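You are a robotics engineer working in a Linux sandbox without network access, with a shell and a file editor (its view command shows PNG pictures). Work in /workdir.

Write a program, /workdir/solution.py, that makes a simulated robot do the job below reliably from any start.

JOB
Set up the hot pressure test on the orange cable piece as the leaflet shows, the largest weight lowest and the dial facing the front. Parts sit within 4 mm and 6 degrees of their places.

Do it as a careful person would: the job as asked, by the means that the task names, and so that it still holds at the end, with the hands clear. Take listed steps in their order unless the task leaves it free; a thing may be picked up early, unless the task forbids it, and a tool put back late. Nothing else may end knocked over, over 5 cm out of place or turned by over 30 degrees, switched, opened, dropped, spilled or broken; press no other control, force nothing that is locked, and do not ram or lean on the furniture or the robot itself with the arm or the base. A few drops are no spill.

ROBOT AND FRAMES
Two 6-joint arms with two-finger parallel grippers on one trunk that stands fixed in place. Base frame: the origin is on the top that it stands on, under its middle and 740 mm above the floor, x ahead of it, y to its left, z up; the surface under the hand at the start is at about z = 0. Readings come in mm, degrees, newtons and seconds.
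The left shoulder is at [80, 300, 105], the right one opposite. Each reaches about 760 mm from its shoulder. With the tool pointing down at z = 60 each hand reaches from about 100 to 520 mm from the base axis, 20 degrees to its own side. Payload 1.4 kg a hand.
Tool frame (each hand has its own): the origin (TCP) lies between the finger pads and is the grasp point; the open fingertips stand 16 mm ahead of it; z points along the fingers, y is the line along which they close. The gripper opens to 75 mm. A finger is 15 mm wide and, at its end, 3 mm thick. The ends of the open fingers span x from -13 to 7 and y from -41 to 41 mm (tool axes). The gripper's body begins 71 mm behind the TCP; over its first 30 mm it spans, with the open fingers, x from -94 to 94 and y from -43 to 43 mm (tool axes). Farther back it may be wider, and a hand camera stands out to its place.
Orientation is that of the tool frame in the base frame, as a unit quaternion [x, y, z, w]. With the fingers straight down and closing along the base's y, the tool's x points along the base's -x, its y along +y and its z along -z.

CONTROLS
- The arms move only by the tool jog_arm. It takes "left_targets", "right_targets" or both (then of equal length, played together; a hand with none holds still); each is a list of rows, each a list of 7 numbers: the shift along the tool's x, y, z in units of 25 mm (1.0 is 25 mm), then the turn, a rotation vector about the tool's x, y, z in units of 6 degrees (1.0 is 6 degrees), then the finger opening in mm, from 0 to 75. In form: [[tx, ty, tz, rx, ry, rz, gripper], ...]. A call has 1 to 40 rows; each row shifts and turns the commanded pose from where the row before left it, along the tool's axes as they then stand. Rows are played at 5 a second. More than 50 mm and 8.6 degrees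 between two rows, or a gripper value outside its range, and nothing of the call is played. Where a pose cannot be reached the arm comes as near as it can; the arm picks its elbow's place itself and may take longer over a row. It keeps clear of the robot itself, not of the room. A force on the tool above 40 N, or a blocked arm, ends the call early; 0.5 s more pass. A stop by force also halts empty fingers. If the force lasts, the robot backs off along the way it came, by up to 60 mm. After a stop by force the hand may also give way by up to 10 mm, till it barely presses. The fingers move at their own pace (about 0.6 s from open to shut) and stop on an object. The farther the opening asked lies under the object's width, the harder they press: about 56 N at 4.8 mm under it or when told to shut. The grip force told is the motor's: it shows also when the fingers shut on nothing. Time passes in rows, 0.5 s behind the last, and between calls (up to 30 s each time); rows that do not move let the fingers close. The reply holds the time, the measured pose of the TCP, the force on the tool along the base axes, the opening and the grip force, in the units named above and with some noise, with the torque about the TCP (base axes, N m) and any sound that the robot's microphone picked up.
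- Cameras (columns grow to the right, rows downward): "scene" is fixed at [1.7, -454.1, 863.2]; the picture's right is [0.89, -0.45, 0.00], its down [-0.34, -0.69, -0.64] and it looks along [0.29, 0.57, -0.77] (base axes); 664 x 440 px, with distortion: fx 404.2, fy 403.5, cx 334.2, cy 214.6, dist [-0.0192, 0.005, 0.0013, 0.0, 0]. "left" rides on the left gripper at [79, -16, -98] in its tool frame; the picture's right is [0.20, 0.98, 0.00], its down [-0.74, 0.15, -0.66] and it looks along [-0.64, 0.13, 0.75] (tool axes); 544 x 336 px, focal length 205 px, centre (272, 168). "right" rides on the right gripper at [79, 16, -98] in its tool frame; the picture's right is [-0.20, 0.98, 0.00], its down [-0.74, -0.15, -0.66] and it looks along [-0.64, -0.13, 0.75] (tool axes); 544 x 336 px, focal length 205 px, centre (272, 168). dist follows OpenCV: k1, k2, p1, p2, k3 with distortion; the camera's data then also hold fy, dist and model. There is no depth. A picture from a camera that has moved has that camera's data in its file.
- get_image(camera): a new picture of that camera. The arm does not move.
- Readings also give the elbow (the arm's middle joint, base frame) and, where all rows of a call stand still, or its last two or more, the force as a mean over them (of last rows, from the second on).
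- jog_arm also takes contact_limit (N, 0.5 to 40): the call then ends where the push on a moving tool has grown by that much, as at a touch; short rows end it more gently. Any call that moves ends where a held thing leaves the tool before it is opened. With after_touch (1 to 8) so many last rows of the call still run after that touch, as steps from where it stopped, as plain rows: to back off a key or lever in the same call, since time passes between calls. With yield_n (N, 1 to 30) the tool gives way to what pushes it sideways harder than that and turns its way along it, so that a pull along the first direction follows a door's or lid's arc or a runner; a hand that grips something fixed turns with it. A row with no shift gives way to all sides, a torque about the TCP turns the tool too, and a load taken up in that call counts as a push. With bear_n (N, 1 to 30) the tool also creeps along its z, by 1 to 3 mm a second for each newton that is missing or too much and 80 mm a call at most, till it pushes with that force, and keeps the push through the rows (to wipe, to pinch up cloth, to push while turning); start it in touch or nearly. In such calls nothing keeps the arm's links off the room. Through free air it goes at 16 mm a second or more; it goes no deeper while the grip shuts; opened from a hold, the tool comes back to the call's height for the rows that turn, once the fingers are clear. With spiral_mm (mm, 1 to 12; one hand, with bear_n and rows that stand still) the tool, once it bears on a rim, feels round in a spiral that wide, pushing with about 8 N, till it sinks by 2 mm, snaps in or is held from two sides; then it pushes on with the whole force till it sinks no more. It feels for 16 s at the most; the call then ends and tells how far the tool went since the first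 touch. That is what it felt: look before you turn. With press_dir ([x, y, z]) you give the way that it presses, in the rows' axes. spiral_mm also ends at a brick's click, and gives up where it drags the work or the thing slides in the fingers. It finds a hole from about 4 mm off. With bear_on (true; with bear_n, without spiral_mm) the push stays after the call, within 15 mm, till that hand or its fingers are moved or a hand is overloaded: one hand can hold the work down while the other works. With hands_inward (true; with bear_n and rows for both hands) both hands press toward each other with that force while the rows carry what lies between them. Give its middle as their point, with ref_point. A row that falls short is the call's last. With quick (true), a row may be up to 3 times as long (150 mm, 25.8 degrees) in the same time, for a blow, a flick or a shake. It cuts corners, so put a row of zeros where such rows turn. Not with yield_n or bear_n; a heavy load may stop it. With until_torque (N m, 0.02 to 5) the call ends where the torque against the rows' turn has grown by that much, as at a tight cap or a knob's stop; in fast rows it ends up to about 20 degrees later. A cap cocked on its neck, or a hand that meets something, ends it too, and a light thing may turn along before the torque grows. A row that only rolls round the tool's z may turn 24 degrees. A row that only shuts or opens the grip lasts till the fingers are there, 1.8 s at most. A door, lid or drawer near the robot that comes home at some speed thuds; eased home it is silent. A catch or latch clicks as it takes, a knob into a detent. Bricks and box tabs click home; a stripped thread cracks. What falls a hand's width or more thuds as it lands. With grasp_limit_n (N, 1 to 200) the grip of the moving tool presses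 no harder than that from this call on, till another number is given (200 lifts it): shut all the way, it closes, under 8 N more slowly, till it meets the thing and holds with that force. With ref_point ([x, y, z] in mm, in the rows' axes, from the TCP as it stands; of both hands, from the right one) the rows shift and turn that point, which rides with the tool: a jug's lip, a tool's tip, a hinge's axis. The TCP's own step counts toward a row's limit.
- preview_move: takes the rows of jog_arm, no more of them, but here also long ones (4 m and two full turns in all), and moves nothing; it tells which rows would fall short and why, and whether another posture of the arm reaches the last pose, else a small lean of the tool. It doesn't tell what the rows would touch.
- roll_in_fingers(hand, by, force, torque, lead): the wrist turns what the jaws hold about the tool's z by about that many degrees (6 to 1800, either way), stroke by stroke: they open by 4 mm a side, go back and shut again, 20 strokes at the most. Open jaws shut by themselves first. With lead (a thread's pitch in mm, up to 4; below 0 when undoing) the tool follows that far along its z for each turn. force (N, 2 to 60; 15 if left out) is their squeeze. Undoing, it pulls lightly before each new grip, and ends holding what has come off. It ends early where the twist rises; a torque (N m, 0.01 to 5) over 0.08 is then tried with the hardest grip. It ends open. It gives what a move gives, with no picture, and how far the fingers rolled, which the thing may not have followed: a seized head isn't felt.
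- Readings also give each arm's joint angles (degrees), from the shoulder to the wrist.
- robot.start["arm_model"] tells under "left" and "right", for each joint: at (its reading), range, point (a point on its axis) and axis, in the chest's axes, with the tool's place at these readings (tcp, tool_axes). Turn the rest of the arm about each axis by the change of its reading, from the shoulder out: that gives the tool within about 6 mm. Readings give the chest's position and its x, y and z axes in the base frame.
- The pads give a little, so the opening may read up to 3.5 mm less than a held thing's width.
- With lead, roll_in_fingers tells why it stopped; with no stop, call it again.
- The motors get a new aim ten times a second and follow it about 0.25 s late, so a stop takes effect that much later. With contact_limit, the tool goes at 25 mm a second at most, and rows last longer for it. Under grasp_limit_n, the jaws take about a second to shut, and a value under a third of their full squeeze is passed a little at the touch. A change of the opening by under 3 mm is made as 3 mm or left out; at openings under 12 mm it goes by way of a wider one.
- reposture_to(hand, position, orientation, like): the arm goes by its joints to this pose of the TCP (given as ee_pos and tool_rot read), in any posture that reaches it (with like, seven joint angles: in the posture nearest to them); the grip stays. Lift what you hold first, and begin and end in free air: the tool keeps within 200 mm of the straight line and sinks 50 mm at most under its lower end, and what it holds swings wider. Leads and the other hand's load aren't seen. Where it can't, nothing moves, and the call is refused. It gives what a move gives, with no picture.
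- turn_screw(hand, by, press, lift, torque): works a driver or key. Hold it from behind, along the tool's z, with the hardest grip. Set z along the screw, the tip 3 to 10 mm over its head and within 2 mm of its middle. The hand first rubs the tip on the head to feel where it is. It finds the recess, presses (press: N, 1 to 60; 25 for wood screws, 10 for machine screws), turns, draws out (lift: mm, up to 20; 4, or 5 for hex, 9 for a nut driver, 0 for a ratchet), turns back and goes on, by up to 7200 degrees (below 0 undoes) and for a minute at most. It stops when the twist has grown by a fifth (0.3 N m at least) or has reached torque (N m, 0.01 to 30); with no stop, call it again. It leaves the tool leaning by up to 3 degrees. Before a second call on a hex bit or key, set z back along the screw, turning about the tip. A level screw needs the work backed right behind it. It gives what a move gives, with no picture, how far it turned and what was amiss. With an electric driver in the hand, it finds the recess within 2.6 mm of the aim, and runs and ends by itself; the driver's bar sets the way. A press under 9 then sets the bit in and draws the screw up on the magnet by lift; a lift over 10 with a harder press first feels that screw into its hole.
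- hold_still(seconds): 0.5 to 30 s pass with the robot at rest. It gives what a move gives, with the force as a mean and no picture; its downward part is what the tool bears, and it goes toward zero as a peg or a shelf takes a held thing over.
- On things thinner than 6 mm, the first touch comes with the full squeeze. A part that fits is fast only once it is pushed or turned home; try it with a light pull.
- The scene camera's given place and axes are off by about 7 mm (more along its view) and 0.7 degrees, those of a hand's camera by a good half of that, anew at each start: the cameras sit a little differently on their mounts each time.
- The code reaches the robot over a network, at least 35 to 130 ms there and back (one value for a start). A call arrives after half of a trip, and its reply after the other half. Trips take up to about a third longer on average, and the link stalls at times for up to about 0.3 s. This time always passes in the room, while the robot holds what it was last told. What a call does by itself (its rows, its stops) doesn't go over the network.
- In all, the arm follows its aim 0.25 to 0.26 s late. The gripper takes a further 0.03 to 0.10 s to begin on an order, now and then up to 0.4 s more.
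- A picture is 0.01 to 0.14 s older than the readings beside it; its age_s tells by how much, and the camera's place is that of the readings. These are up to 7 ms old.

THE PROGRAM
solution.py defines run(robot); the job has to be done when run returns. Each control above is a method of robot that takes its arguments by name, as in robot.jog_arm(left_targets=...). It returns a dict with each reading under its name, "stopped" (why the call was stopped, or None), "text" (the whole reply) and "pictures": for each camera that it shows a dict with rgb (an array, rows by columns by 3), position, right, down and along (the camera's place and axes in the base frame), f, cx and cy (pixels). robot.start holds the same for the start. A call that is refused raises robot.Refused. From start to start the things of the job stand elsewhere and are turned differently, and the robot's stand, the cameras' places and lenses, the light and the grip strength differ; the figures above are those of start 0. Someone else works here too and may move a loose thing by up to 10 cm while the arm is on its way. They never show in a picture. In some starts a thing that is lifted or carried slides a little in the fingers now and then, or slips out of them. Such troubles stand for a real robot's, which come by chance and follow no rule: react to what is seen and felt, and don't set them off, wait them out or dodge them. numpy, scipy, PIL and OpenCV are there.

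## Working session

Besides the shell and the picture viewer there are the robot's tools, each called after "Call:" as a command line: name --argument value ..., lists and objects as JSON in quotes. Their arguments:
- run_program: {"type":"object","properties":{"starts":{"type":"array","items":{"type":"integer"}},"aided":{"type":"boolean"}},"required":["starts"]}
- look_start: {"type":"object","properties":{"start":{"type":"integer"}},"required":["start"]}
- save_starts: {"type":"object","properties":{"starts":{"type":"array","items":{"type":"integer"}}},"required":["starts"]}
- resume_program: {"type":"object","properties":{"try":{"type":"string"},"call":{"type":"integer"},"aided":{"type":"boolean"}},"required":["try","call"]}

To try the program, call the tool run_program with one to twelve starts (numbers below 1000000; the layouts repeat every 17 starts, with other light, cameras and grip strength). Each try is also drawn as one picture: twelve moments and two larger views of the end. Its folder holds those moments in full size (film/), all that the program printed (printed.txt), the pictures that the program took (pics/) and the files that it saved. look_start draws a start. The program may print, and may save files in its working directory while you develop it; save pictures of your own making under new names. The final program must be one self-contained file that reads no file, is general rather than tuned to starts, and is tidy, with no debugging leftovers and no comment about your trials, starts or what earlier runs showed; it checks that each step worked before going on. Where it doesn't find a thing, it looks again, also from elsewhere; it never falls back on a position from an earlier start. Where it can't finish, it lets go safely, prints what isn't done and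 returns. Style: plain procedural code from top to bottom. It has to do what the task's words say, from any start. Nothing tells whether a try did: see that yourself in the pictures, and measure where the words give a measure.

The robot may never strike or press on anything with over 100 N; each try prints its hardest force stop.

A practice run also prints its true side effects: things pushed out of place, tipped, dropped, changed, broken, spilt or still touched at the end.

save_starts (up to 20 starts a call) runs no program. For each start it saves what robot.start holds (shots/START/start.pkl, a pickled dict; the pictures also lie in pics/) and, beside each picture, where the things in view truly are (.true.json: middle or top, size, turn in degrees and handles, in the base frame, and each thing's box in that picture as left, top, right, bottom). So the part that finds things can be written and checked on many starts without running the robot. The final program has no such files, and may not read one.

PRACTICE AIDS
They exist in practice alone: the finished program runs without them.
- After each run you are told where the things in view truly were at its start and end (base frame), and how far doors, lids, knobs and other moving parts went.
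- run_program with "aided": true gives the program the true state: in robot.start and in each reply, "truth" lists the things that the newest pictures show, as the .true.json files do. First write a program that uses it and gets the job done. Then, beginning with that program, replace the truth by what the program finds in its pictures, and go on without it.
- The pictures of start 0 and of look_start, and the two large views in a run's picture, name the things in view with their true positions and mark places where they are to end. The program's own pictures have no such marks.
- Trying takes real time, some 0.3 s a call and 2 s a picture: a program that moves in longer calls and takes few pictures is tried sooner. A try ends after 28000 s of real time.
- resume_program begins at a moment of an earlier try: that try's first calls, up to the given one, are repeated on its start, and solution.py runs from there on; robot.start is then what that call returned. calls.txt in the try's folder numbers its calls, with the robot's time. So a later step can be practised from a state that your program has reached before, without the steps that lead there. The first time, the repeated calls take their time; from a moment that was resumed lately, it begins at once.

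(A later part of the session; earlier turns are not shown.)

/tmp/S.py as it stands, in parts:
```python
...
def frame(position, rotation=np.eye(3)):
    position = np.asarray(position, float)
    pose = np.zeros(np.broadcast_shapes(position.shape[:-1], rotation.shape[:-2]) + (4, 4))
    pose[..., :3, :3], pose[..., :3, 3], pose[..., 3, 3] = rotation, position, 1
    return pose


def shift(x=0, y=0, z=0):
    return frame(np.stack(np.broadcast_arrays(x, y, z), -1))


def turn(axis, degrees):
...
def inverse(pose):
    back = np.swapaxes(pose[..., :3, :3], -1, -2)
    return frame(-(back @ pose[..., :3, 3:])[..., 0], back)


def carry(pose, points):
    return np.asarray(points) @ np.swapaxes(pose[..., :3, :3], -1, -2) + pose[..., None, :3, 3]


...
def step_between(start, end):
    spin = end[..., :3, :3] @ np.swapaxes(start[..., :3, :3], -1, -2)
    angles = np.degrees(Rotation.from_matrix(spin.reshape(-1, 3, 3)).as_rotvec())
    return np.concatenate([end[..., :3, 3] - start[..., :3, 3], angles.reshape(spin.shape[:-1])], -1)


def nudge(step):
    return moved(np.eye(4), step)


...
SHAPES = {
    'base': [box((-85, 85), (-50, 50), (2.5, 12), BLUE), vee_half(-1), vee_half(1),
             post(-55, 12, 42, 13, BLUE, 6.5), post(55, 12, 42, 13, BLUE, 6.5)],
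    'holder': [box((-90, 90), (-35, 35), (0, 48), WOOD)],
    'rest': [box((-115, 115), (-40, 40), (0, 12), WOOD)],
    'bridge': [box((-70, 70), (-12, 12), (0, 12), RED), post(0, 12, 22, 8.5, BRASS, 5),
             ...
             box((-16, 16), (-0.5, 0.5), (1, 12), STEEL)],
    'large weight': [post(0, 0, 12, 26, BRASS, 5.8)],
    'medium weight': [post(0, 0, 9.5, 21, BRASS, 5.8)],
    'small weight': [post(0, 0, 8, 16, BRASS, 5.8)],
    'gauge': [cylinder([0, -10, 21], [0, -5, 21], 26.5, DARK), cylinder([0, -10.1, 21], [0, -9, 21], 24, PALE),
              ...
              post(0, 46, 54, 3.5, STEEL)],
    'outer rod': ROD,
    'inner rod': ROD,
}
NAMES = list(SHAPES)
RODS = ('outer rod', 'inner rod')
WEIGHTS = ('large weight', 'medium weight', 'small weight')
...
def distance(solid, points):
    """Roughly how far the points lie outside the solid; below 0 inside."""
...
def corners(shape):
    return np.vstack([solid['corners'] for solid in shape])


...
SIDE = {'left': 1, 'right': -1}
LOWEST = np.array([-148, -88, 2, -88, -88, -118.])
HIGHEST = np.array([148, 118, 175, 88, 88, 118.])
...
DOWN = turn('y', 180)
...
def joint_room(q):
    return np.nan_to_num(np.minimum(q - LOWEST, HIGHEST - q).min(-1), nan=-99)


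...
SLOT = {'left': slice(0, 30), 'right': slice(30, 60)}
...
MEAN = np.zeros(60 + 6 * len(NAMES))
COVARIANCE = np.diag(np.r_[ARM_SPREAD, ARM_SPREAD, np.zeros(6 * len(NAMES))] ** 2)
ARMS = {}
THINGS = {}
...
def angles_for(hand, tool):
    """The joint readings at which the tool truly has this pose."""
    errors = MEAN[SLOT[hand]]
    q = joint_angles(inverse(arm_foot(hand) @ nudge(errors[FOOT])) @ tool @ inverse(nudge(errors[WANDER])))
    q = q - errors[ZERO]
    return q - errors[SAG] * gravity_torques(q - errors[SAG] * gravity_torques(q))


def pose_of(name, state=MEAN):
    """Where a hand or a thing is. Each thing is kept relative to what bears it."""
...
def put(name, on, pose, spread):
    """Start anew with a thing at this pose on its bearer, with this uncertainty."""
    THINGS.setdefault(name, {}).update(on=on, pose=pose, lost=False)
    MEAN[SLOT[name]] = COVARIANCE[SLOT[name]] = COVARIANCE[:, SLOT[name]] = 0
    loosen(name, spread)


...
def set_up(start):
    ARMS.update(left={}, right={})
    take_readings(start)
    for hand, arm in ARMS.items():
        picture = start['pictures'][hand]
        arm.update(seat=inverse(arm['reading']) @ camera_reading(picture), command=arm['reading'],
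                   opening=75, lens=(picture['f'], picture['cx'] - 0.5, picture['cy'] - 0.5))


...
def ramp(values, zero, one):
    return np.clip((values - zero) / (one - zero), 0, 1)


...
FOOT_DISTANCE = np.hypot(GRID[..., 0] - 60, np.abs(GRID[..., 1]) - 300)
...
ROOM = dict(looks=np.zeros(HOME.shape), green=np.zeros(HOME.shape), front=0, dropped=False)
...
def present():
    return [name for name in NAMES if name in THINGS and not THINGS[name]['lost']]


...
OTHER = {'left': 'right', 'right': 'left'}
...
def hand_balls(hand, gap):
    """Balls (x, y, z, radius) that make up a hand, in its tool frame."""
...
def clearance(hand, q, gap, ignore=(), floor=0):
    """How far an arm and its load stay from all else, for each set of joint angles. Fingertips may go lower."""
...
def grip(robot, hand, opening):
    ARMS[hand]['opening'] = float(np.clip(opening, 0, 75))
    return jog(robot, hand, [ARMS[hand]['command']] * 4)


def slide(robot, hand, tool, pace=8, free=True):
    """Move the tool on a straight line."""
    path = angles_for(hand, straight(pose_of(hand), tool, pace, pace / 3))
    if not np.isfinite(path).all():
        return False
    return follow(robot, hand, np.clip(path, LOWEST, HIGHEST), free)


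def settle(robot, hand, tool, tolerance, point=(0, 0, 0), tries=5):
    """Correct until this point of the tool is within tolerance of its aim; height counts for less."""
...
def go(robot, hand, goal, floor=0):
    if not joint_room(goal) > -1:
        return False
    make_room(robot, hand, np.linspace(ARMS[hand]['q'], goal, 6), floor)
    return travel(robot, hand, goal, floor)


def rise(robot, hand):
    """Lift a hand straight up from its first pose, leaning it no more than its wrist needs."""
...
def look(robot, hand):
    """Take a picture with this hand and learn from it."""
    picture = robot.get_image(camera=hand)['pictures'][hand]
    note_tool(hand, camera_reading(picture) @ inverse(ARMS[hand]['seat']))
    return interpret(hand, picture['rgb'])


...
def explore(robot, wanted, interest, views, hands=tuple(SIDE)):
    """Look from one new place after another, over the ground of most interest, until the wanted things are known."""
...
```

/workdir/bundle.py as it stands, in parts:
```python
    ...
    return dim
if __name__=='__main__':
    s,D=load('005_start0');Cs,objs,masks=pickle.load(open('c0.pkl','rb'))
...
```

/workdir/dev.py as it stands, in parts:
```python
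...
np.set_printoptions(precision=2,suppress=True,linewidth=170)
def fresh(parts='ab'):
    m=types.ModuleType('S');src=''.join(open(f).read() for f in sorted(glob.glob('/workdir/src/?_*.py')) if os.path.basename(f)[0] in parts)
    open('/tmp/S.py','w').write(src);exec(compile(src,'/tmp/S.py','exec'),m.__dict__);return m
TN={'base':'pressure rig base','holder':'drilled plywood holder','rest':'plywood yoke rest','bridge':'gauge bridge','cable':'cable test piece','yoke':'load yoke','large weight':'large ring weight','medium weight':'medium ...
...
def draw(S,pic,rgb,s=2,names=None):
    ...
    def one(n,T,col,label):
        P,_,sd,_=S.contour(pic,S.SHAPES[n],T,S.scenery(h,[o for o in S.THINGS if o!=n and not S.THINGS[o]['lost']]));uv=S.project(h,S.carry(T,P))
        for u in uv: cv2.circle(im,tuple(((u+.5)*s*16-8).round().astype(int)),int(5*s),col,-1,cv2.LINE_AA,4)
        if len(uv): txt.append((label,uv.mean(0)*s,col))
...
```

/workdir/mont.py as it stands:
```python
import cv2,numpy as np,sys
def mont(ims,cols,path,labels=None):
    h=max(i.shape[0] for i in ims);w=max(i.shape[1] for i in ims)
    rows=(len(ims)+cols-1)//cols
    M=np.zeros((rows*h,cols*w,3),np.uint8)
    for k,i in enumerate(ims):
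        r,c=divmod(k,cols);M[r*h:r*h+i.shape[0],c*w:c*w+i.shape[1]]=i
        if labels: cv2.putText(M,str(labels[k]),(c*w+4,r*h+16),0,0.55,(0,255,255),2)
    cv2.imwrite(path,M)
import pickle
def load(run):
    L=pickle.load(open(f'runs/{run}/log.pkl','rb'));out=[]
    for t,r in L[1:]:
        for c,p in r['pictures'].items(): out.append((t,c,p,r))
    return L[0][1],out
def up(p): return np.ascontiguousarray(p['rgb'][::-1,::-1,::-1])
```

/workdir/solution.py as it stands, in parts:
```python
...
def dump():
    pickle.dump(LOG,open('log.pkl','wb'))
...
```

View /workdir/v/a.png

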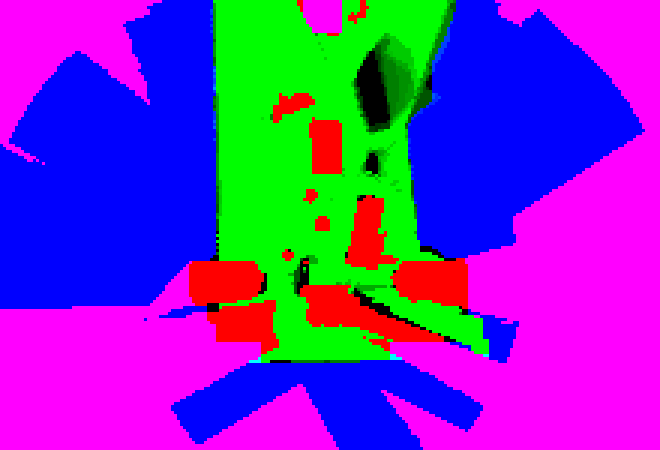

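```bash
cd /workdir && python - <<'E'
from dev import *
st,L=load('008_start4');p=L[3][2];print([list(p[k]) for k in ('position','right','along')])
E
cat > src/d_job.py <<'E'


# ---------------------------------------------------------------- grasps and seats

def grasps(point, azimuths, leans, width, best_lean, room=None, extra=0):
    """Tool poses that pinch a thing at this point. room is how far below it the fingertips may go."""
    table = []
    for azimuth in azimuths:
        for lean in leans:
            cos, sin = np.cos(np.radians(lean)), abs(np.sin(np.radians(lean)))
            for depth in (0, 5, 9, 12.5) if room is None else [max(16.5 + (6.5 * sin - room) / cos, 0)]:
                pose = shift(*point) @ turn('z', azimuth) @ turn('y', -lean) @ DOWN @ shift(z=-depth)
                table.append((pose, width, extra + ((lean - best_lean) / 25) ** 2 + 0.3 * depth * (room is None)))
    return table


ROUND, HALVES = turn('z', np.arange(0, 360, 15)), turn('z', np.array([0, 180]))
THICKNESS = dict(zip(WEIGHTS, (12, 9.5, 8)))
GRASPS = {
    'cable': [grasp for x in (-39, 39) for grasp in grasps((x, 0, 0), [0], range(-30, 61, 15), 22, 15)],
    'yoke': grasps((0, 0, 60), range(0, 180, 15), range(-105, 106, 15), 10, 20),
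    'bridge': grasps((0, 0, 6), [0], range(-40, 41, 10), 24, 10, 5)
    + grasps((0, 0, 17), range(0, 180, 15), range(-30, 31, 10), 17, 10, 4, 4),
    'gauge': grasps((0, 0, 21), [-90, 90], range(-130, 131, 10), 53, 50),
}
GRASPS.update({name: grasps((0, 0, 100), [0], range(-110, 111, 10), 12, 20) for name in RODS})
GRASPS.update({name: grasps((0, 0, THICKNESS[name] / 2), [0], range(-30, 36, 5), width, 5, THICKNESS[name] / 2 - 1)
               for name, width in zip(WEIGHTS, (52, 42, 32))})
# The turns that leave a thing as it was.
SAME = {name: ROUND for name in RODS + WEIGHTS}
SAME.update(yoke=HALVES, bridge=HALVES, gauge=ROUND[:1],
            cable=(HALVES[:, None] @ turn('x', np.arange(0, 360, 15))).reshape(-1, 4, 4))
SEAT_HEIGHT = {'cable': 45.6, 'yoke': 52.6, 'large weight': 76.6, 'medium weight': 88.6, 'small weight': 98.1,
               'bridge': 149, 'gauge': 185, 'outer rod': 12, 'inner rod': 12}
# How far above its seat a part first meets what guides it.
ENTRY = {'cable': 9, 'yoke': 112.4, 'large weight': 51, 'medium weight': 39, 'small weight': 29.5,
         'bridge': 16, 'gauge': 40, 'outer rod': 30, 'inner rod': 30}


def front_frame():
    """The base's pose, turned so that its label is on the side of -y."""
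    return pose_of('base') @ turn('z', 0 if ROOM['front'] >= 0 else 180)


def seat_of(name):
    """Where a part belongs."""
    socket = THINGS[name].get('socket', 0)
    return front_frame() @ shift(socket, 0, SEAT_HEIGHT[name]) @ turn('z', 90 * (name == 'cable'))


def mouth_of(name):
    """Where a part has to be as it first meets what guides it."""
    pose = seat_of(name) @ shift(z=ENTRY[name])
    if name in ('yoke', 'bridge'):
        tops = np.array([pose_of(rod)[:3] @ [0, 0, 153, 1] for rod in RODS])
        x, y, _ = (tops[1] - tops[0]) @ pose[:3, :3]
        return frame(tops.mean(0), pose[:3, :3]) @ turn('z', np.degrees(np.arctan(y / x)))
    if name in WEIGHTS:
        return frame(pose_of('yoke')[:3] @ [0, 0, 75, 1], pose[:3, :3])
    if name == 'gauge':
        return frame(pose_of('bridge')[:3] @ [0, 0, 22, 1], pose[:3, :3]) @ shift(z=54)
    return pose


def offset_from(name, goal):
    """How far (mm) and how much turned (degrees) a part is from a goal pose."""
    steps = step_between(goal @ SAME[name], pose_of(name))
    if len(SAME[name]) > 2:
        axis = goal[:3, 0 if name == 'cable' else 2]
        steps[:, 3:] -= np.outer(steps[:, 3:] @ axis, axis)
    return np.linalg.norm(steps[0, :3]), np.linalg.norm(steps[:, 3:], axis=1).min()


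def seated(name):
    apart, turned = offset_from(name, seat_of(name))
    return name in present() and THINGS[name]['on'] not in ARMS and apart < 3.5 and turned < 4.5


# ---------------------------------------------------------------- planning

def rate(hand, name, poses, grasp, gap, lift):
    """Merit of taking or leaving a thing at these poses with these grasps; below 0 it can't be done."""
    tools = poses @ grasp
    shape = tools.shape[:-2]
    tools, gap = tools.reshape(-1, 4, 4), np.broadcast_to(gap, shape).ravel()
    way = np.stack([tools @ shift(z=-back) for back in (0, 20, 45)] + [shift(z=lift * k) @ tools for k in (0.5, 1)], 1)
    merit = np.full(len(tools), -99.)
    rows = np.flatnonzero((tools[:, 2, 2] < 0.2) & (joint_room(angles_for(hand, tools)) > 1))
    if not len(rows):
        return merit.reshape(shape)
    q = angles_for(hand, way[rows])
    room = joint_room(q).min(1)
    for width in np.unique(gap):
        some = np.flatnonzero((gap[rows] == width) & (room > 1))
        if len(some):
            clear = clearance(hand, q[some].reshape(-1, 6), width, [name, OTHER[hand]]).reshape(-1, 5)
            clear = (clear - [0, 1, 2, 2, 2]).min(1)
            stretch = np.maximum(55 - q[some, :, 2].min(1), 0) / 8 + np.abs(q[some, 0, 4]) / 30
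            merit[rows[some]] = np.where(clear > 2.5, np.maximum(30 - 60 / np.clip(clear, 2.5, 30) - stretch
                                                                 - 12 / np.minimum(room[some], 12), 0), clear - 10)
    return merit.reshape(shape)


def self_clearance(name, grasp, width):
    """How far the open hand stays from the thing that it is to grasp."""
    balls = hand_balls('left', min(width + 20, 75))
    points = carry(grasp @ shift(z=-np.array([0, 20, 45])), balls[:, :3])
    return (np.min([distance(solid, points) for solid in SHAPES[name]], 0) - balls[:, 3]).min()


def lift_of(name):
    """How far a thing has to go straight up to be free."""
    on = THINGS[name]['on']
    return 52 if on == 'holder' else ENTRY[name] + 10 if on == 'base' else 30


def plan(name, start, goals, rise_at_goal):
    """The best hand and grasp to take a thing from start to one of the goals: merit, hand, tool in thing, width."""
    table = [grasp for grasp in GRASPS[name] if self_clearance(name, *grasp[:2]) > 4]
    poses, widths, costs = (np.array(column) for column in zip(*table))
    best = (0, None, None, None)
    for hand in SIDE:
        taking = rate(hand, name, (start @ SAME[name])[:, None], poses, np.minimum(widths + 20, 75), lift_of(name))
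        able = np.flatnonzero(taking.max(0) > 0)
        if len(able):
            leaving = rate(hand, name, goals[:, None], poses[able], widths[able] + 10, rise_at_goal).max(0)
            merit = np.where(leaving > 0, 50 + taking.max(0)[able] + leaving - costs[able], 0)
            k = able[merit.argmax()]
            if merit.max() > best[0]:
                best = merit.max(), hand, SAME[name][taking[:, k].argmax()] @ poses[k], widths[k]
    return best


# ---------------------------------------------------------------- handling

def attach(name, on, pose, spread, pivot):
    """Put a thing on a new bearer. Its spread holds for shifts along and turns about the pivot's axes."""
    put(name, on, pose, np.zeros(6))
    slopes = step_between(pose, pivot @ nudge(0.01 * np.diag(spread)) @ inverse(pivot) @ pose) / 0.01
    COVARIANCE[SLOT[name], SLOT[name]] = slopes.T @ slopes


def backed_off(hand, tool, gap, ignore):
    """The tool drawn back along its z as far as is free, up to 75 mm."""
    poses = tool @ shift(z=-np.arange(20, 76, 5))
    q = angles_for(hand, poses)
    free = joint_room(q) > 1
    free[free] = clearance(hand, q[free], gap, ignore) > 3
    return poses[max(np.append(free, False).argmin() - 1, 0)]


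def pick(robot, name, hand, grasp, width):
    """Take a thing and lift it free. False if it is not where it was, or does not stay in the fingers."""
    planned, opening = pose_of(name) @ grasp, min(width + 20, 75)
    above = backed_off(hand, planned, opening, [OTHER[hand]])
    if ARMS[hand]['opening'] != opening:
        grip(robot, hand, opening)
    if not go(robot, hand, angles_for(hand, above)):
        return False
    for back in (28, 0, 0):
        if look(robot, hand)['seen'].get(name) is False:
            break
        tool = pose_of(name) @ grasp
        tool = nearest_same(name, tool, grasp, planned)
        trace('pick', name, back, 'off', step_between(planned, tool), 'to go', step_between(pose_of(hand), tool))  # dev
        if np.linalg.norm(step_between(planned, tool)[:3]) > 14 or not settle(robot, hand, tool @ shift(z=-back), 1.3):
            break
    else:
        in_hand = inverse(pose_of(hand)) @ pose_of(name)
        grip(robot, hand, 0)
        trace('gap', ARMS[hand]['gap'], width)  # dev
        if width - 5 < ARMS[hand]['gap'] < width + 2.5:
            lift = lift_of(name)
            attach(name, hand, in_hand, [1.2, 1.5, 1.2, 2, 3, 2], np.eye(4))
            slide(robot, hand, shift(z=lift) @ pose_of(hand), free=False)
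            return True
        grip(robot, hand, opening)
    slide(robot, hand, above)
    return False


def nearest_same(name, tool, grasp, planned):
    """Of the tool poses that hold a round thing alike, the one turned most like the planned one."""
    if len(SAME[name]) <= 2:
        options = tool @ inverse(grasp) @ SAME[name] @ grasp
    else:
        spins = turn('x' if name == 'cable' else 'z', np.arange(360))
        flips = HALVES if name == 'cable' else HALVES[:1]
        options = tool @ inverse(grasp) @ (flips[:, None] @ spins).reshape(-1, 4, 4) @ grasp
    return options[np.linalg.norm(step_between(planned, options)[:, 3:], axis=1).argmin()]


def let_go(robot, name, hand, on, spread):
    """Open the fingers and draw the hand back."""
    pose, opening = pose_of(name), min(ARMS[hand]['gap'] + 12, 75)
    grip(robot, hand, opening)
    attach(name, on, inverse(pose_of(on)) @ pose, spread, inverse(pose_of(on)) @ pose)
    slide(robot, hand, backed_off(hand, pose_of(hand), opening, [name]))


def place(robot, name, hand):
    """Bring the held part over its seat, line it up by the camera and lower it in."""
    look(robot, hand)
    grasp = inverse(pose_of(name)) @ pose_of(hand)
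    merit = rate(hand, name, seat_of(name) @ SAME[name], grasp, ARMS[hand]['gap'] + 10, ENTRY[name] + 12)
    spin = SAME[name][merit.argmax()]
    trace('place', name, 'merit', merit.max())  # dev

    def tool_at(pose, up=0):
        return pose @ shift(z=up) @ spin @ inverse(pose_of(name)) @ pose_of(hand)

    tip = (inverse(pose_of(hand)) @ pose_of(name))[:3] @ [0, 0, -54 * (name == 'gauge'), 1]
    if not go(robot, hand, np.clip(angles_for(hand, tool_at(mouth_of(name), 22)), LOWEST + 2, HIGHEST - 2)):
        return False
    for up in (10, 3, 3):
        look(robot, hand)
        trace('over', step_between(mouth_of(name) @ spin, pose_of(name)))  # dev
        settle(robot, hand, tool_at(mouth_of(name), up), 2 if up > 5 else 0.6, tip)
    trace('before', step_between(mouth_of(name) @ spin, pose_of(name)), ARMS[hand]['force'])  # dev
    slide(robot, hand, tool_at(mouth_of(name), -9), 3, free=False)
    trace('entered', step_between(mouth_of(name) @ spin, pose_of(name)), ARMS[hand]['force'])  # dev
    look(robot, hand)
    trace('seen', step_between(mouth_of(name) @ spin, pose_of(name)), ARMS[hand]['force'])  # dev
    if step_between(mouth_of(name), pose_of(name))[2] > -4:
        return False
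    slide(robot, hand, tool_at(seat_of(name), -4), 5, free=False)
    trace('down', step_between(seat_of(name) @ spin, pose_of(name)), ARMS[hand]['force'])  # dev
    look(robot, hand)
    trace('seen', step_between(seat_of(name) @ spin, pose_of(name)), ARMS[hand]['force'])  # dev
    let_go(robot, name, hand, 'base', [1.5, 1.5, 3, 1.5, 1.5, 2])
    look(robot, hand)
    trace('after', step_between(seat_of(name) @ spin, pose_of(name)), seated(name))  # dev
    return seated(name)


def run(robot):
    set_up(robot.start)
    for hand in SIDE:
        interpret(hand, robot.start['pictures'][hand]['rgb'])
    for hand in SIDE:
        rise(robot, hand)
        look(robot, hand)
    explore(robot, NAMES, ramp(FOOT_DISTANCE, 680, 560) * ramp(FOOT_DISTANCE, 50, 80), 25)
    trace('found', present(), ROOM['front'])  # dev
    for name in ('outer rod', 'inner rod', 'cable', 'yoke', *WEIGHTS, 'bridge', 'gauge'):
        if name in RODS:
            THINGS[name]['socket'] = 55 if name == 'outer rod' else -55
        for attempt in range(3):
            merit, hand, grasp, width = plan(name, pose_of(name), seat_of(name) @ SAME[name], ENTRY[name] + 12)
            trace('plan', name, merit, hand, width)  # dev
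            if hand and pick(robot, name, hand, grasp, width):
                break
        else:
            return
        if not place(robot, name, hand):
            return
E
cat > wrap.py <<'E'


# ================================================================ dev wrapper
import pickle, time, traceback
np.set_printoptions(precision=1, suppress=True, linewidth=200)
LOG = []; NCALL = [0]; T0 = time.time(); TRUTH = {}
def trace(*a):
    print('[%d %.0fs]' % (NCALL[0], time.process_time()), *[round(float(x), 2) if isinstance(x, (float, np.floating)) else x for x in a], flush=True)
def state():
    return pickle.dumps(dict(MEAN=MEAN, COVARIANCE=COVARIANCE.astype(np.float64), ARMS=ARMS, THINGS=THINGS, ROOM={k: (v.astype(np.float16) if isinstance(v, np.ndarray) else v) for k, v in ROOM.items()}))
class Logged:
    def __init__(s, r): s.r = r; s.start = r.start; s.Refused = r.Refused
    def __getattr__(s, n):
        f = getattr(s.r, n)
        def g(**k):
            r = f(**k); NCALL[0] += 1
            LOG.append((n, k, dict(r), NCALL[0]))
            return r
        return g
_run, _interpret = run, interpret
STATES = []
def interpret(hand, rgb):
    import zlib
    STATES.append((NCALL[0], hand, zlib.compress(state(), 1)))
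    p = _interpret(hand, rgb)
    if DEBUG: trace('   look', len(STATES) - 1, hand[0], ' '.join('%s%s%.0f/%d' % (n[:3], {True: '+', False: '-', None: '?'}[v], 100 * p['fits'][n]['score'], p['fits'][n]['count']) for n, v in p['seen'].items() if n in p['fits'] and (v is not None or p['fits'][n]['count'] > 14)))
    return p
DEBUG = True
def run(robot):
    try:
        _run(Logged(robot))
    except Exception:
        traceback.print_exc(file=__import__('sys').stdout)
    finally:
        trace('end')
        pickle.dump(dict(start=dict(robot.start), log=LOG, states=STATES, final=state()), open('log.pkl', 'wb'))
E
cat > build.sh <<'E'
cd /workdir; cat src/?_*.py wrap.py $1 > solution.py; python -m py_compile solution.py
E
cat >> dev.py <<'E'
import zlib,json
def restore(S,blob):
    d=pickle.loads(blob);S.MEAN[:]=d['MEAN'];S.COVARIANCE[:]=d['COVARIANCE']
    for k in('ARMS','THINGS','ROOM'):
        getattr(S,k).clear();getattr(S,k).update({a:(b.astype(float) if isinstance(b,np.ndarray) else b) for a,b in d[k].items()})
def rundir(run): return sorted(glob.glob(f'/workdir/runs/{run}*'))[-1]
def getlog(run): return pickle.load(open(rundir(run)+'/log.pkl','rb'))
def at_look(S,D,k):
    n,h,b=D['states'][k];restore(S,zlib.decompress(b))
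    r=D['start'] if n==0 else [l for l in D['log'] if l[3]==n][0][2]
    return h,r['pictures'][h]['rgb']
def truth_of(s):
    T={}
    for f in glob.glob(f'/workdir/shots/{s}/pics/*.true.json'):
        for t in json.load(open(f))['things']: T[(t['name'],tuple(t['centre']))]=t
    return list(T.values())
E
sed -i "s/def fresh(parts='ab')/def fresh(parts='abcdef')/; s/exec(compile(src,'\/tmp\/S.py','exec'),m.__dict__);return m/m.trace=lambda *a:None;exec(compile(src,'\/tmp\/S.py','exec'),m.__dict__);return m/" dev.py
cat > see.py <<'E'
from dev import *
# python see.py RUN k1,k2[,..] [scale] [raw]
S=fresh();D=getlog(sys.argv[1]);ims=[];sc=float(sys.argv[3]) if len(sys.argv)>3 else 1.4
for k in map(int,sys.argv[2].split(',')):
    h,rgb=at_look(S,D,k);pic=S.interpret(h,rgb)
    ims.append(draw(S,pic,rgb,sc) if len(sys.argv)<5 else cv2.resize(np.ascontiguousarray(rgb[::-1,::-1,::-1]),None,fx=sc,fy=sc,interpolation=cv2.INTER_CUBIC))
mont(ims,min(2 if sc>1.05 else 3,len(ims)),'v/a.png',sys.argv[2].split(','))
E
cat > sim.py <<'E'
from dev import *
def world(s,seed=0):
    S=fresh();st=pickle.load(open(f'shots/{s}/start.pkl','rb'));S.set_up(st);T=truth_of(s);rnd=np.random.default_rng(seed)
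    for n in S.NAMES:
        if n in S.RODS:
            continue
        ts=[t for t in T if t['name']==TN[n]]
        if not ts: print('no',n);continue
        t=ts[0];lie=np.eye(4)
        if n=='gauge': lie=S.turn('x',-90 if s!=3 else 90)
        if n=='yoke': lie=S.turn('x',t['tilt'])
        R=S.turn('z',t['yaw']+(180*rnd.integers(2) if n=='gauge' else 0))@lie;e=S.corners(S.SHAPES[n]);c=(e.min(0)+e.max(0))/2
        p=np.array(t['centre'],float)-R[:3,:3]@c
        if n in('rest','base'): p[2]=0
        S.put(n,None,S.frame(p)@R,np.zeros(6))
    for n,x in zip(S.RODS,(-60,-10)): S.put(n,'holder',S.shift(x,0,6),np.zeros(6))
    G=S.GRID;blocked=np.zeros(G.shape[:2],bool)
    for t in T:
        if t['name']=='leaflet':
            L=S.carry(S.inverse(S.frame([*t['centre'][:2],0])@S.turn('z',t['yaw'])),G);blocked|=((abs(L[...,0])<220)&(L[...,1]>-96))|(L[...,1]>130)
    S.ROOM['space']=10*(S.distance_transform_edt(~blocked)-S.distance_transform_edt(blocked));S.ROOM['front']=1
    for h in S.SIDE: S.ARMS[h]['q']=S.TUCKED+0
    return S
def desc(S,h,T):
    z=T[:3,2];return 'tilt%.0f'%np.degrees(np.arccos(-z[2]))
if __name__=='__main__':
  for s in map(int,sys.argv[1].split(',')):
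    S=world(s);out=[];t0=time.time()
    for n in ('outer rod','inner rod','cable','yoke',*S.WEIGHTS,'bridge','gauge'):
        if n not in S.THINGS: continue
        if n in S.RODS: S.THINGS[n]['socket']=55 if n=='outer rod' else -55
        m,h,g,w=S.plan(n,S.pose_of(n),S.seat_of(n)@S.SAME[n],S.ENTRY[n]+12)
        out.append(n[:3]+(':--------' if not h else ':%s%.0f/%s'%(h[0],m-50,desc(S,h,S.seat_of(n)@g)[4:])+('B' if w==17 else '')))
        if 'base' in S.THINGS: S.put(n,'base',S.inverse(S.pose_of('base'))@S.seat_of(n),np.zeros(6))
    print(s,' '.join(out),'%.0fs'%(time.time()-t0),flush=True)
E
export OMP_NUM_THREADS=1; python sim.py 0,1,2,3,4,5,6,7,8 > /tmp/o1 2>&1 & python sim.py 9,10,11,12,13,14,15,16 > /tmp/o2 2>&1; wait; cat /tmp/o1 /tmp/o2
```

```text
[[np.float64(149.4), np.float64(342.7), np.float64(283.5)], [np.float64(-0.7196), np.float64(0.6928), np.float64(-0.0469)], [np.float64(0.5935), np.float64(0.5785), np.float64(-0.5596)]]
0 out:l52/10 inn:l54/20 cab:r40/45 yok:l49/30 lar:l44/15 med:l41/10 sma:r40/20 bri:l39/30B gau:l38/90 5s
1 out:l52/30 inn:l54/20 cab:r40/45 yok:l50/30 lar:l42/20 med:l41/10 sma:r40/20 bri:r48/30B gau:l43/70 5s
2 out:l52/30 inn:l54/20 cab:r40/45 yok:l50/30 lar:r42/20 med:l41/10 sma:l41/15 bri:r47/30B gau:-------- 5s
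3 out:l51/40 inn:l54/20 cab:r40/45 yok:r42/30 lar:r43/15 med:r41/15 sma:r41/15 bri:l47/30B gau:-------- 3s
4 out:r32/60 inn:r51/50 cab:r38/15 yok:l44/45 lar:l33/30 med:l33/30 sma:r38/35 bri:-------- gau:-------- 3s
5 out:l50/50 inn:r54/20 cab:r39/15 yok:-------- lar:r43/15 med:r40/10 sma:r40/15 bri:-------- gau:-------- 4s
6 out:l52/10 inn:l54/20 cab:r39/45 yok:r49/45 lar:r42/20 med:l41/10 sma:r40/20 bri:l47/20B gau:-------- 4s
7 out:l51/10 inn:l54/20 cab:r40/45 yok:r50/45 lar:l43/15 med:l41/10 sma:r40/20 bri:r47/30B gau:-------- 5s
no large weight
8 out:l52/10 inn:l54/20 cab:r40/45 yok:l47/30 med:l46/15 sma:r40/20 bri:l47/20B gau:l43/70 4s
9 out:l51/40 inn:l54/20 cab:r40/45 yok:l49/45 lar:r43/15 med:l41/15 sma:r41/15 bri:r47/30B gau:l43/70 6s
10 out:l52/10 inn:l54/20 cab:r39/45 yok:l50/30 lar:l43/15 med:l41/10 sma:l39/30 bri:-------- gau:-------- 4s
11 out:l52/30 inn:l54/20 cab:r38/0 yok:r48/45 lar:r43/15 med:r41/15 sma:r40/15 bri:l47/20B gau:-------- 4s
12 out:l52/30 inn:l54/20 cab:r40/45 yok:r49/45 lar:l42/20 med:l41/10 sma:r40/20 bri:l47/30B gau:l43/60 4s
13 out:l53/40 inn:l54/20 cab:r40/45 yok:r49/30 lar:r43/15 med:r41/10 sma:r41/10 bri:r46/20B gau:r42/80 4s
14 out:l51/40 inn:l54/20 cab:r40/45 yok:r34/60 lar:l43/20 med:l41/10 sma:r40/20 bri:l47/20B gau:l42/80 4s
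15 out:l52/10 inn:l54/20 cab:r39/45 yok:l47/30 lar:l43/15 med:l41/10 sma:l40/15 bri:l45/30B gau:l43/80 4s
no large weight
16 out:l52/30 inn:l54/20 cab:r37/0 yok:r49/45 med:r46/15 sma:r40/10 bri:l47/30B gau:-------- 4s
```

```bash
cd /workdir && bash build.sh
```

```text
(no output)
```

Call:
run_program --starts '[0,1]' --aided true

```text
start 0: the program ran to its end; ended at 320 s after 178 calls; force stops 0; side effects: none; picture: runs/011_start0/film.png
truly, at the start (base frame, mm): guide rod middle [388.0, 454.0, 83.0], turned -104.0 degrees; guide rod middle [376.0, 406.0, 83.0], turned -104.0 degrees; cable test piece middle [412.0, -302.0, 31.0], turned -7.0 degrees; load yoke middle [469.0, 67.0, 37.0], turned 174.0 degrees; large ring weight middle [165.0, -126.0, 6.0], turned -69.0 degrees; medium ring weight middle [286.0, -73.0, 5.0], turned -113.0 degrees; small ring weight middle [140.0, -208.0, 4.0], turned -76.0 degrees; gauge bridge middle [153.0, 290.0, 11.0], turned -78.0 degrees; dent gauge middle [394.0, 265.0, 10.0], turned -35.0 degrees; drilled plywood holder middle [373.0, 396.0, 24.0], turned -104.0 degrees; plywood yoke rest middle [423.0, -215.0, 17.0], turned -97.0 degrees; pressure rig base middle [300.0, 80.0, 22.0], turned -90.0 degrees; leaflet middle [669.0, 93.0, 133.0], turned -92.0 degrees
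truly, at the end (base frame, mm): guide rod middle [300.0, 25.0, 91.0], turned 150.0 degrees; guide rod middle [301.0, 136.0, 91.0], turned -151.0 degrees; cable test piece middle [300.0, 80.0, 46.0], turned 0.0 degrees; load yoke middle [300.0, 81.0, 94.0], turned -90.0 degrees; small ring weight middle [140.0, -208.0, 4.0], turned -76.0 degrees; gauge bridge middle [153.0, 290.0, 11.0], turned -78.0 degrees; dent gauge middle [394.0, 265.0, 10.0], turned -35.0 degrees; pressure rig base middle [300.0, 80.0, 22.0], turned -90.0 degrees; plywood yoke rest middle [423.0, -215.0, 17.0], turned -97.0 degrees; drilled plywood holder middle [373.0, 396.0, 24.0], turned -104.0 degrees; leaflet middle [669.0, 93.0, 133.0], turned -92.0 degrees
54 med+95/56 gau+87/114 out+78/17 inn+67/55
[138 26s] seen [-0.2 -0.6 -8.9  0.2  0.1 -0.2] [ 0.  -0.5  0.5]
[139 26s] down [ 1.   0.2 -0.8  0.3 -0.6 -0.2] [-0.9  1.4  1.8]
[140 26s]    look 51 r bas+76/332 hol+90/43 res+81/120 cab+79/53 med+97/56 gau+88/111 out+81/16 inn+68/57
[140 26s] seen [ 0.8 -0.3 -0.5  0.4 -0.5 -0.2] [-0.9  1.4  1.8]
[143 27s]    look 52 r bas+79/307 hol+99/68 res+82/113 cab+96/108 yok+75/61 med+99/47 gau+84/119 out+87/20 inn+90/57
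[143 27s] after [ 0.2 -0.2 -0.6  0.4  0.1 -0.3] True
[143 28s] plan yoke 99.64 left 10
[147 28s]    look 53 l bas+85/131 res+99/74 cab+94/83 yok+73/194 lar+98/27 med+96/37 sma+89/23 out+73/75
[147 28s] pick yoke 28 off [-0.5  0.2  0.3 -0.   0.1  0. ] to go [ -8.2 -38.1 -70.   -0.1   0.9  -0.5]
[152 29s]    look 54 l bas+88/121 res+88/64 cab+86/69 yok+64/256 lar+98/30 med+97/39 sma+85/23 out+64/80
[152 29s] pick yoke 0 off [-0.6  0.4  0.5 -0.1  0.2  0. ] to go [ -1.  -14.4 -23.7  -0.3  -0.1   0.2]
[155 29s]    look 55 l bas+89/109 res+88/48 cab+87/63 yok+63/299 lar+91/26 med+98/40 sma+98/19 out+58/59
[155 29s] pick yoke 0 off [-0.7  0.5  0.5 -0.1  0.2  0.1] to go [-0.  -1.2 -0.7 -0.3  0.1  0. ]
[156 29s] gap 9.1 10
[158 30s]    look 56 l bas+86/111 res+98/31 cab+82/68 yok+68/258 lar+96/30 med+98/39 sma+86/24 out+60/76
[158 30s] place yoke merit 23.72
[160 30s]    look 57 l bas+83/26 hol+84/102 res+99/58 cab+95/27 yok+64/261 gau+85/105 out+96/39 inn+94/61
[160 30s] over [-4.7 -0.3 17.3  1.3  1.1 -0.5]
[164 31s]    look 58 l bas+89/28 hol+80/97 res+98/55 cab+98/28 yok+62/261 gau+79/107 out+99/32 inn+98/60
[164 31s] over [-1.   0.3  7.9  0.3  0.6 -0.1]
[170 31s]    look 59 l bas+88/36 hol+77/96 res+97/57 cab+98/30 yok+60/261 gau+85/110 out+99/34 inn+92/59
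[170 31s] over [-1.2  1.2  1.3  0.2  0.4 -0.1]
[171 31s] before [-0.3  0.5  2.9 -0.1  0.2  0.3] [ 1.  -0.4 -1.8]
[172 31s] entered [ -0.7   0.5 -11.3   0.2   0.4  -0. ] [ 0.8 -1.5 -0.8]
[173 32s]    look 60 l bas+93/55 hol+77/94 res+99/60 cab+93/36 yok+62/261 gau+88/110 out+98/33 inn+94/60
[173 32s] seen [ -0.6   0.6 -11.2   0.3   0.4  -0. ] [ 0.8 -1.5 -0.8]
[174 32s] down [ 0.1 -0.6  3.9 -0.3 -0.1 -0.1] [ 0.4 -1.   6. ]
[175 32s]    look 61 l bas+89/163 hol+84/88 res+98/70 cab+90/75 yok+71/263 gau+82/123 out+85/70 inn+79/67
[175 32s] seen [ 0.6  0.1  3.3 -0.3 -0.2 -0.2] [ 0.4 -1.   6. ]
[178 33s]    look 62 l bas+88/85 hol+85/105 res+97/84 cab+90/36 yok+79/197 gau+80/113 out+85/60 inn+81/59
[178 33s] after [ 0.8  0.3  3.4 -0.3  0.1 -0.3] False
[178 33s] end

start 1: the program ran to its end; ended at 292 s after 172 calls; force stops 0; side effects: none; picture: runs/011_start1/film.png
truly, at the start (base frame, mm): guide rod middle [411.0, 359.0, 83.0], turned -71.0 degrees; guide rod middle [428.0, 312.0, 83.0], turned -71.0 degrees; cable test piece middle [458.0, -264.0, 31.0], turned 20.0 degrees; load yoke middle [229.0, -48.0, 35.0], turned -11.0 degrees; large ring weight middle [255.0, -177.0, 6.0], turned 53.0 degrees; medium ring weight middle [221.0, -92.0, 5.0], turned -113.0 degrees; small ring weight middle [279.0, -266.0, 4.0], turned -80.0 degrees; gauge bridge middle [427.0, 22.0, 11.0], turned 49.0 degrees; dent gauge middle [231.0, 293.0, 10.0], turned 146.0 degrees; drilled plywood holder middle [431.0, 303.0, 24.0], turned -71.0 degrees; plywood yoke rest middle [428.0, -181.0, 17.0], turned -70.0 degrees; leaflet middle [628.0, 184.0, 133.0], turned -88.0 degrees; pressure rig base middle [300.0, 80.0, 22.0], turned -90.0 degrees
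truly, at the end (base frame, mm): guide rod middle [301.0, 26.0, 91.0], turned -137.0 degrees; guide rod middle [301.0, 135.0, 91.0], turned -105.0 degrees; cable test piece middle [299.0, 80.0, 46.0], turned 0.0 degrees; load yoke middle [300.0, 81.0, 94.0], turned -90.0 degrees; large ring weight middle [255.0, -177.0, 6.0], turned 53.0 degrees; medium ring weight middle [221.0, -93.0, 5.0], turned -113.0 degrees; small ring weight middle [279.0, -266.0, 4.0], turned -80.0 degrees; gauge bridge middle [427.0, 22.0, 11.0], turned 49.0 degrees; dent gauge middle [231.0, 293.0, 10.0], turned 146.0 degrees; pressure rig base middle [300.0, 80.0, 22.0], turned -90.0 degrees; drilled plywood holder middle [431.0, 303.0, 24.0], turned -71.0 degrees; plywood yoke rest middle [428.0, -179.0, 17.0], turned -71.0 degrees; leaflet middle [628.0, 184.0, 133.0], turned -88.0 degrees
.5 -0.3  0.1  0. ] [ 0.2 -1.4 -0.9]
[127 24s] entered [ 0.6  0.1 -7.   0.2 -0.2 -0. ] [-1.4 -1.8 -0.3]
[128 25s]    look 40 r bas+77/317 hol+98/110 res+63/119 bri+72/20 cab+85/54 yok+64/139 out+90/19 inn+53/51
[128 25s] seen [ 0.5  0.6 -7.4  0.4  0.   0.1] [-1.4 -1.8 -0.3]
[129 25s] down [ 0.3 -0.3  0.2  0.1 -0.3 -0. ] [-0.5 -0.9  2.7]
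[130 25s]    look 41 r bas+77/303 hol+96/106 res+63/117 bri+88/18 cab+80/55 yok+61/142 out+86/18 inn+56/50
[130 25s] seen [ 0.6 -0.4  0.1  0.2 -0.2  0. ] [-0.5 -0.9  2.7]
[133 26s]    look 42 r bas+82/289 hol+98/103 res+59/107 bri+95/63 cab+94/108 yok+67/151 lar+97/33 med+85/23 out+89/22 inn+67/49
[133 26s] after [-0.6 -0.2 -0.5  0.2  0.1 -0.2] True
[133 27s] plan yoke 98.47 right 10
[137 28s]    look 43 r bas+75/146 hol+96/41 res-47/84 bri+85/128 cab+94/50 yok+59/245 med+96/26 gau+84/47 inn+73/63
[137 28s] pick yoke 28 off [ 0.2 -0.1 -0.   0.   0.   0. ] to go [  9.4  43.3 -62.4  -0.7   0.2   0.1]
[139 28s]    look 44 r bas+79/102 hol+84/31 res-34/79 bri+79/115 cab+77/34 yok+54/337 med+96/39 gau+94/31 inn+67/44
[139 28s] pick yoke 0 off [ 0.2 -0.1 -0.  -0.   0.   0. ] to go [  1.1  16.2 -23.   -0.2   0.1   0.1]
[141 29s]    look 45 r bas+76/95 hol+96/19 res-24/71 bri+90/112 cab+72/34 yok+52/440 med+92/53 gau+91/18 inn+62/34
[141 29s] pick yoke 0 off [ 0.2 -0.1 -0.  -0.1  0.   0. ] to go [-1.6 -0.3  0.6 -0.2  0.1  0.1]
[144 29s] gap 9.0 10
[146 30s]    look 46 r bas+75/115 hol+90/22 res-27/70 bri+90/116 cab+97/15 yok+58/412 med+97/28 gau+94/73 out+98/16
[146 30s] place yoke merit 24.56
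[149 30s]    look 47 r res+62/26 yok+51/412 out+97/28
[149 30s] over [-4.6  0.2 11.5 -1.4  1.4  0.6]
[154 31s]    look 48 r res+67/28 yok+52/414 out+92/30
[154 31s] over [-0.6  1.2  7.2 -0.2  0.6  0.1]
[160 31s]    look 49 r res+69/32 yok+52/414 out+90/27
[160 31s] over [-2.1 -1.8 -1.  -0.7  0.5  0.3]
[165 31s] before [0.9 0.4 2.1 0.1 0.  0. ] [ 0.3  2.6 -1.6]
[166 31s] entered [ -1.1   0.4 -10.2  -0.5   0.2   0.1] [ 0.   3.6 -0.7]
[167 32s]    look 50 r res+73/37 yok+50/414 out+77/29
[167 32s] seen [ -0.8   0.9 -10.8  -0.5   0.2   0.2] [ 0.   3.6 -0.7]
[168 32s] down [ 1.4  0.2  4.6 -0.1 -0.3  0. ] [-1.5 -0.4  2.6]
[169 32s]    look 51 r bas+93/128 hol+64/73 res-41/117 bri+91/62 cab+90/69 yok+53/395 out+84/74 inn+96/96
[169 32s] seen [ 0.9  0.9  4.3  0.1 -0.   0.2] [-1.5 -0.4  2.6]
[172 33s]    look 52 r bas+87/16 hol+97/47 res+67/114 bri+94/33 yok+63/206 out+81/67 inn+87/63
[172 33s] after [-0.3  0.7  3.8 -0.4 -0.7  0.4] False
[172 33s] end
```

```bash
cd /workdir && grep -v ' look ' runs/011_start0/printed.txt | cut -c1-150 | head -50; grep -c look runs/011_start0/printed.txt; grep found runs/011_start1/printed.txt; python see.py 011_start0 55,59,61,62 1.5
```

```text
[47 14s] found ['base', 'holder', 'rest', 'bridge', 'cable', 'yoke', 'large weight', 'medium weight', 'small weight', 'gauge', 'outer rod', 'inner rod
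[47 14s] plan outer rod 102.62 left 12
[50 15s] pick outer rod 28 off [-0.  -0.1 -0.1  0.   0.   0. ] to go [  2.8  10.4 -75.   -0.    0.6   0. ]
[52 15s] pick outer rod 0 off [ 0.   0.1 -0.1  0.   0.1  0. ] to go [  1.8   3.8 -26.4   0.1   0.1  -0.1]
[54 15s] pick outer rod 0 off [ 0.2  0.1 -0.2 -0.   0.1  0. ] to go [ 0.1 -0.9  0.1 -0.1  0.4 -0.2]
[55 15s] gap 10.8 12
[57 15s] place outer rod merit 27.0
[60 16s] over [-2.3  0.1 18.7  0.2  0.5 -0.2]
[66 16s] over [-0.5 -1.   9.1 -0.2 -0.1 -0. ]
[71 17s] over [-0.4  0.3  2.5 -0.  -0.  -0.1]
[76 17s] before [-0.5 -0.1  2.5  0.1  0.1 -0. ] [ 0.6 -0.4 -0.9]
[77 17s] entered [ 1.1 -0.9 -8.6 -0.2  0.   0.1] [ 1.  -2.8 -0.2]
[78 17s] seen [ 0.8 -0.6 -9.  -0.2  0.1  0.1] [ 1.  -2.8 -0.2]
[79 17s] down [ 0.8 -2.4 -0.2 -0.7 -0.4  0. ] [ 2.5 -2.5  2.7]
[80 17s] seen [ 0.9 -1.  -0.3 -0.6 -0.4  0.1] [ 2.5 -2.5  2.7]
[83 18s] after [ 1.2 -1.3 -0.7 -0.2 -0.1  0.1] True
[83 18s] plan inner rod 103.93 left 12
[86 19s] pick inner rod 28 off [ 0.2 -0.2 -0.1  0.   0.  -0. ] to go [ 25.2   7.6 -69.2   0.7  -0.    0.1]
[88 19s] pick inner rod 0 off [ 0.4 -0.2 -0.2 -0.   0.  -0.1] to go [  8.5   1.4 -25.9   0.5   0.    0.1]
[90 19s] pick inner rod 0 off [ 0.5 -0.3 -0.2 -0.1  0.1 -0.1] to go [ 0.2 -0.3 -1.2  0.5  0.1  0.2]
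[91 19s] gap 11.1 12
[93 20s] place inner rod merit 26.98
[95 20s] over [-2.9  0.7 18.1  0.1  0.7 -0. ]
[98 20s] over [-0.6  0.5  9.3  0.1  0.1 -0. ]
[104 21s] over [-0.8 -0.8  3.3 -0.3  0.2 -0.1]
[105 21s] before [ 0.4 -0.3  3.3  0.1 -0.2 -0.2] [-0.2  0.6 -2.1]
[106 21s] entered [-0.5  0.3 -8.6  0.   0.3  0.2] [ 0.5 -1.3 -0.1]
[107 21s] seen [-0.9  0.5 -8.7  0.1  0.4  0.1] [ 0.5 -1.3 -0.1]
[108 21s] down [-0.6 -0.6 -0.3 -0.  -0.2  0. ] [ 3.  -1.3  2.4]
[109 21s] seen [-0.3  0.2 -0.3 -0.1 -0.1  0.1] [ 3.  -1.3  2.4]
[112 22s] after [ 0.2  0.1 -0.7  0.1  0.4  0.1] True
[112 22s] plan cable 90.11 right 22
[115 23s] pick cable 28 off [-0.1  0.1  0.1  0.   0.1 -0. ] to go [ 41.   -5.3 -43.2   0.1   0.3   0.3]
[118 23s] pick cable 0 off [-0.2  0.1  0.1  0.   0.1 -0.1] to go [ 19.8  -2.3 -18.3   0.   -0.    0.1]
[121 24s] pick cable 0 off [-0.3  0.1  0.2  0.   0.1 -0.2] to go [-0.4 -0.9  0.4 -0.2  0.   0. ]
[122 24s] gap 20.9 22
[124 24s] place cable merit 19.77
[127 25s] over [-1.8 -0.3 18.3 -0.4  0.9  0.2]
[130 25s] over [-0.3 -0.7  7.5  0.   0.3 -0.1]
[136 25s] over [-0.5 -0.   2.9  0.   0.1 -0.1]
[136 25s] before [-0.5 -0.   2.9  0.   0.1 -0.1] [ 0.7  1.3 -1. ]
[137 25s] entered [ 0.3 -0.7 -9.1  0.1  0.1 -0.1] [ 0.  -0.5  0.5]
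[138 26s] seen [-0.2 -0.6 -8.9  0.2  0.1 -0.2] [ 0.  -0.5  0.5]
[139 26s] down [ 1.   0.2 -0.8  0.3 -0.6 -0.2] [-0.9  1.4  1.8]
[140 26s] seen [ 0.8 -0.3 -0.5  0.4 -0.5 -0.2] [-0.9  1.4  1.8]
[143 27s] after [ 0.2 -0.2 -0.6  0.4  0.1 -0.3] True
[143 28s] plan yoke 99.64 left 10
[147 28s] pick yoke 28 off [-0.5  0.2  0.3 -0.   0.1  0. ] to go [ -8.2 -38.1 -70.   -0.1   0.9  -0.5]
[152 29s] pick yoke 0 off [-0.6  0.4  0.5 -0.1  0.2  0. ] to go [ -1.  -14.4 -23.7  -0.3  -0.1   0.2]
[155 29s] pick yoke 0 off [-0.7  0.5  0.5 -0.1  0.2  0.1] to go [-0.  -1.2 -0.7 -0.3  0.1  0. ]
63
[23 9s] found ['base', 'holder', 'rest', 'bridge', 'cable', 'yoke', 'large weight', 'medium weight', 'small weight', 'gauge', 'outer rod', 'inner rod'] 73.96
```

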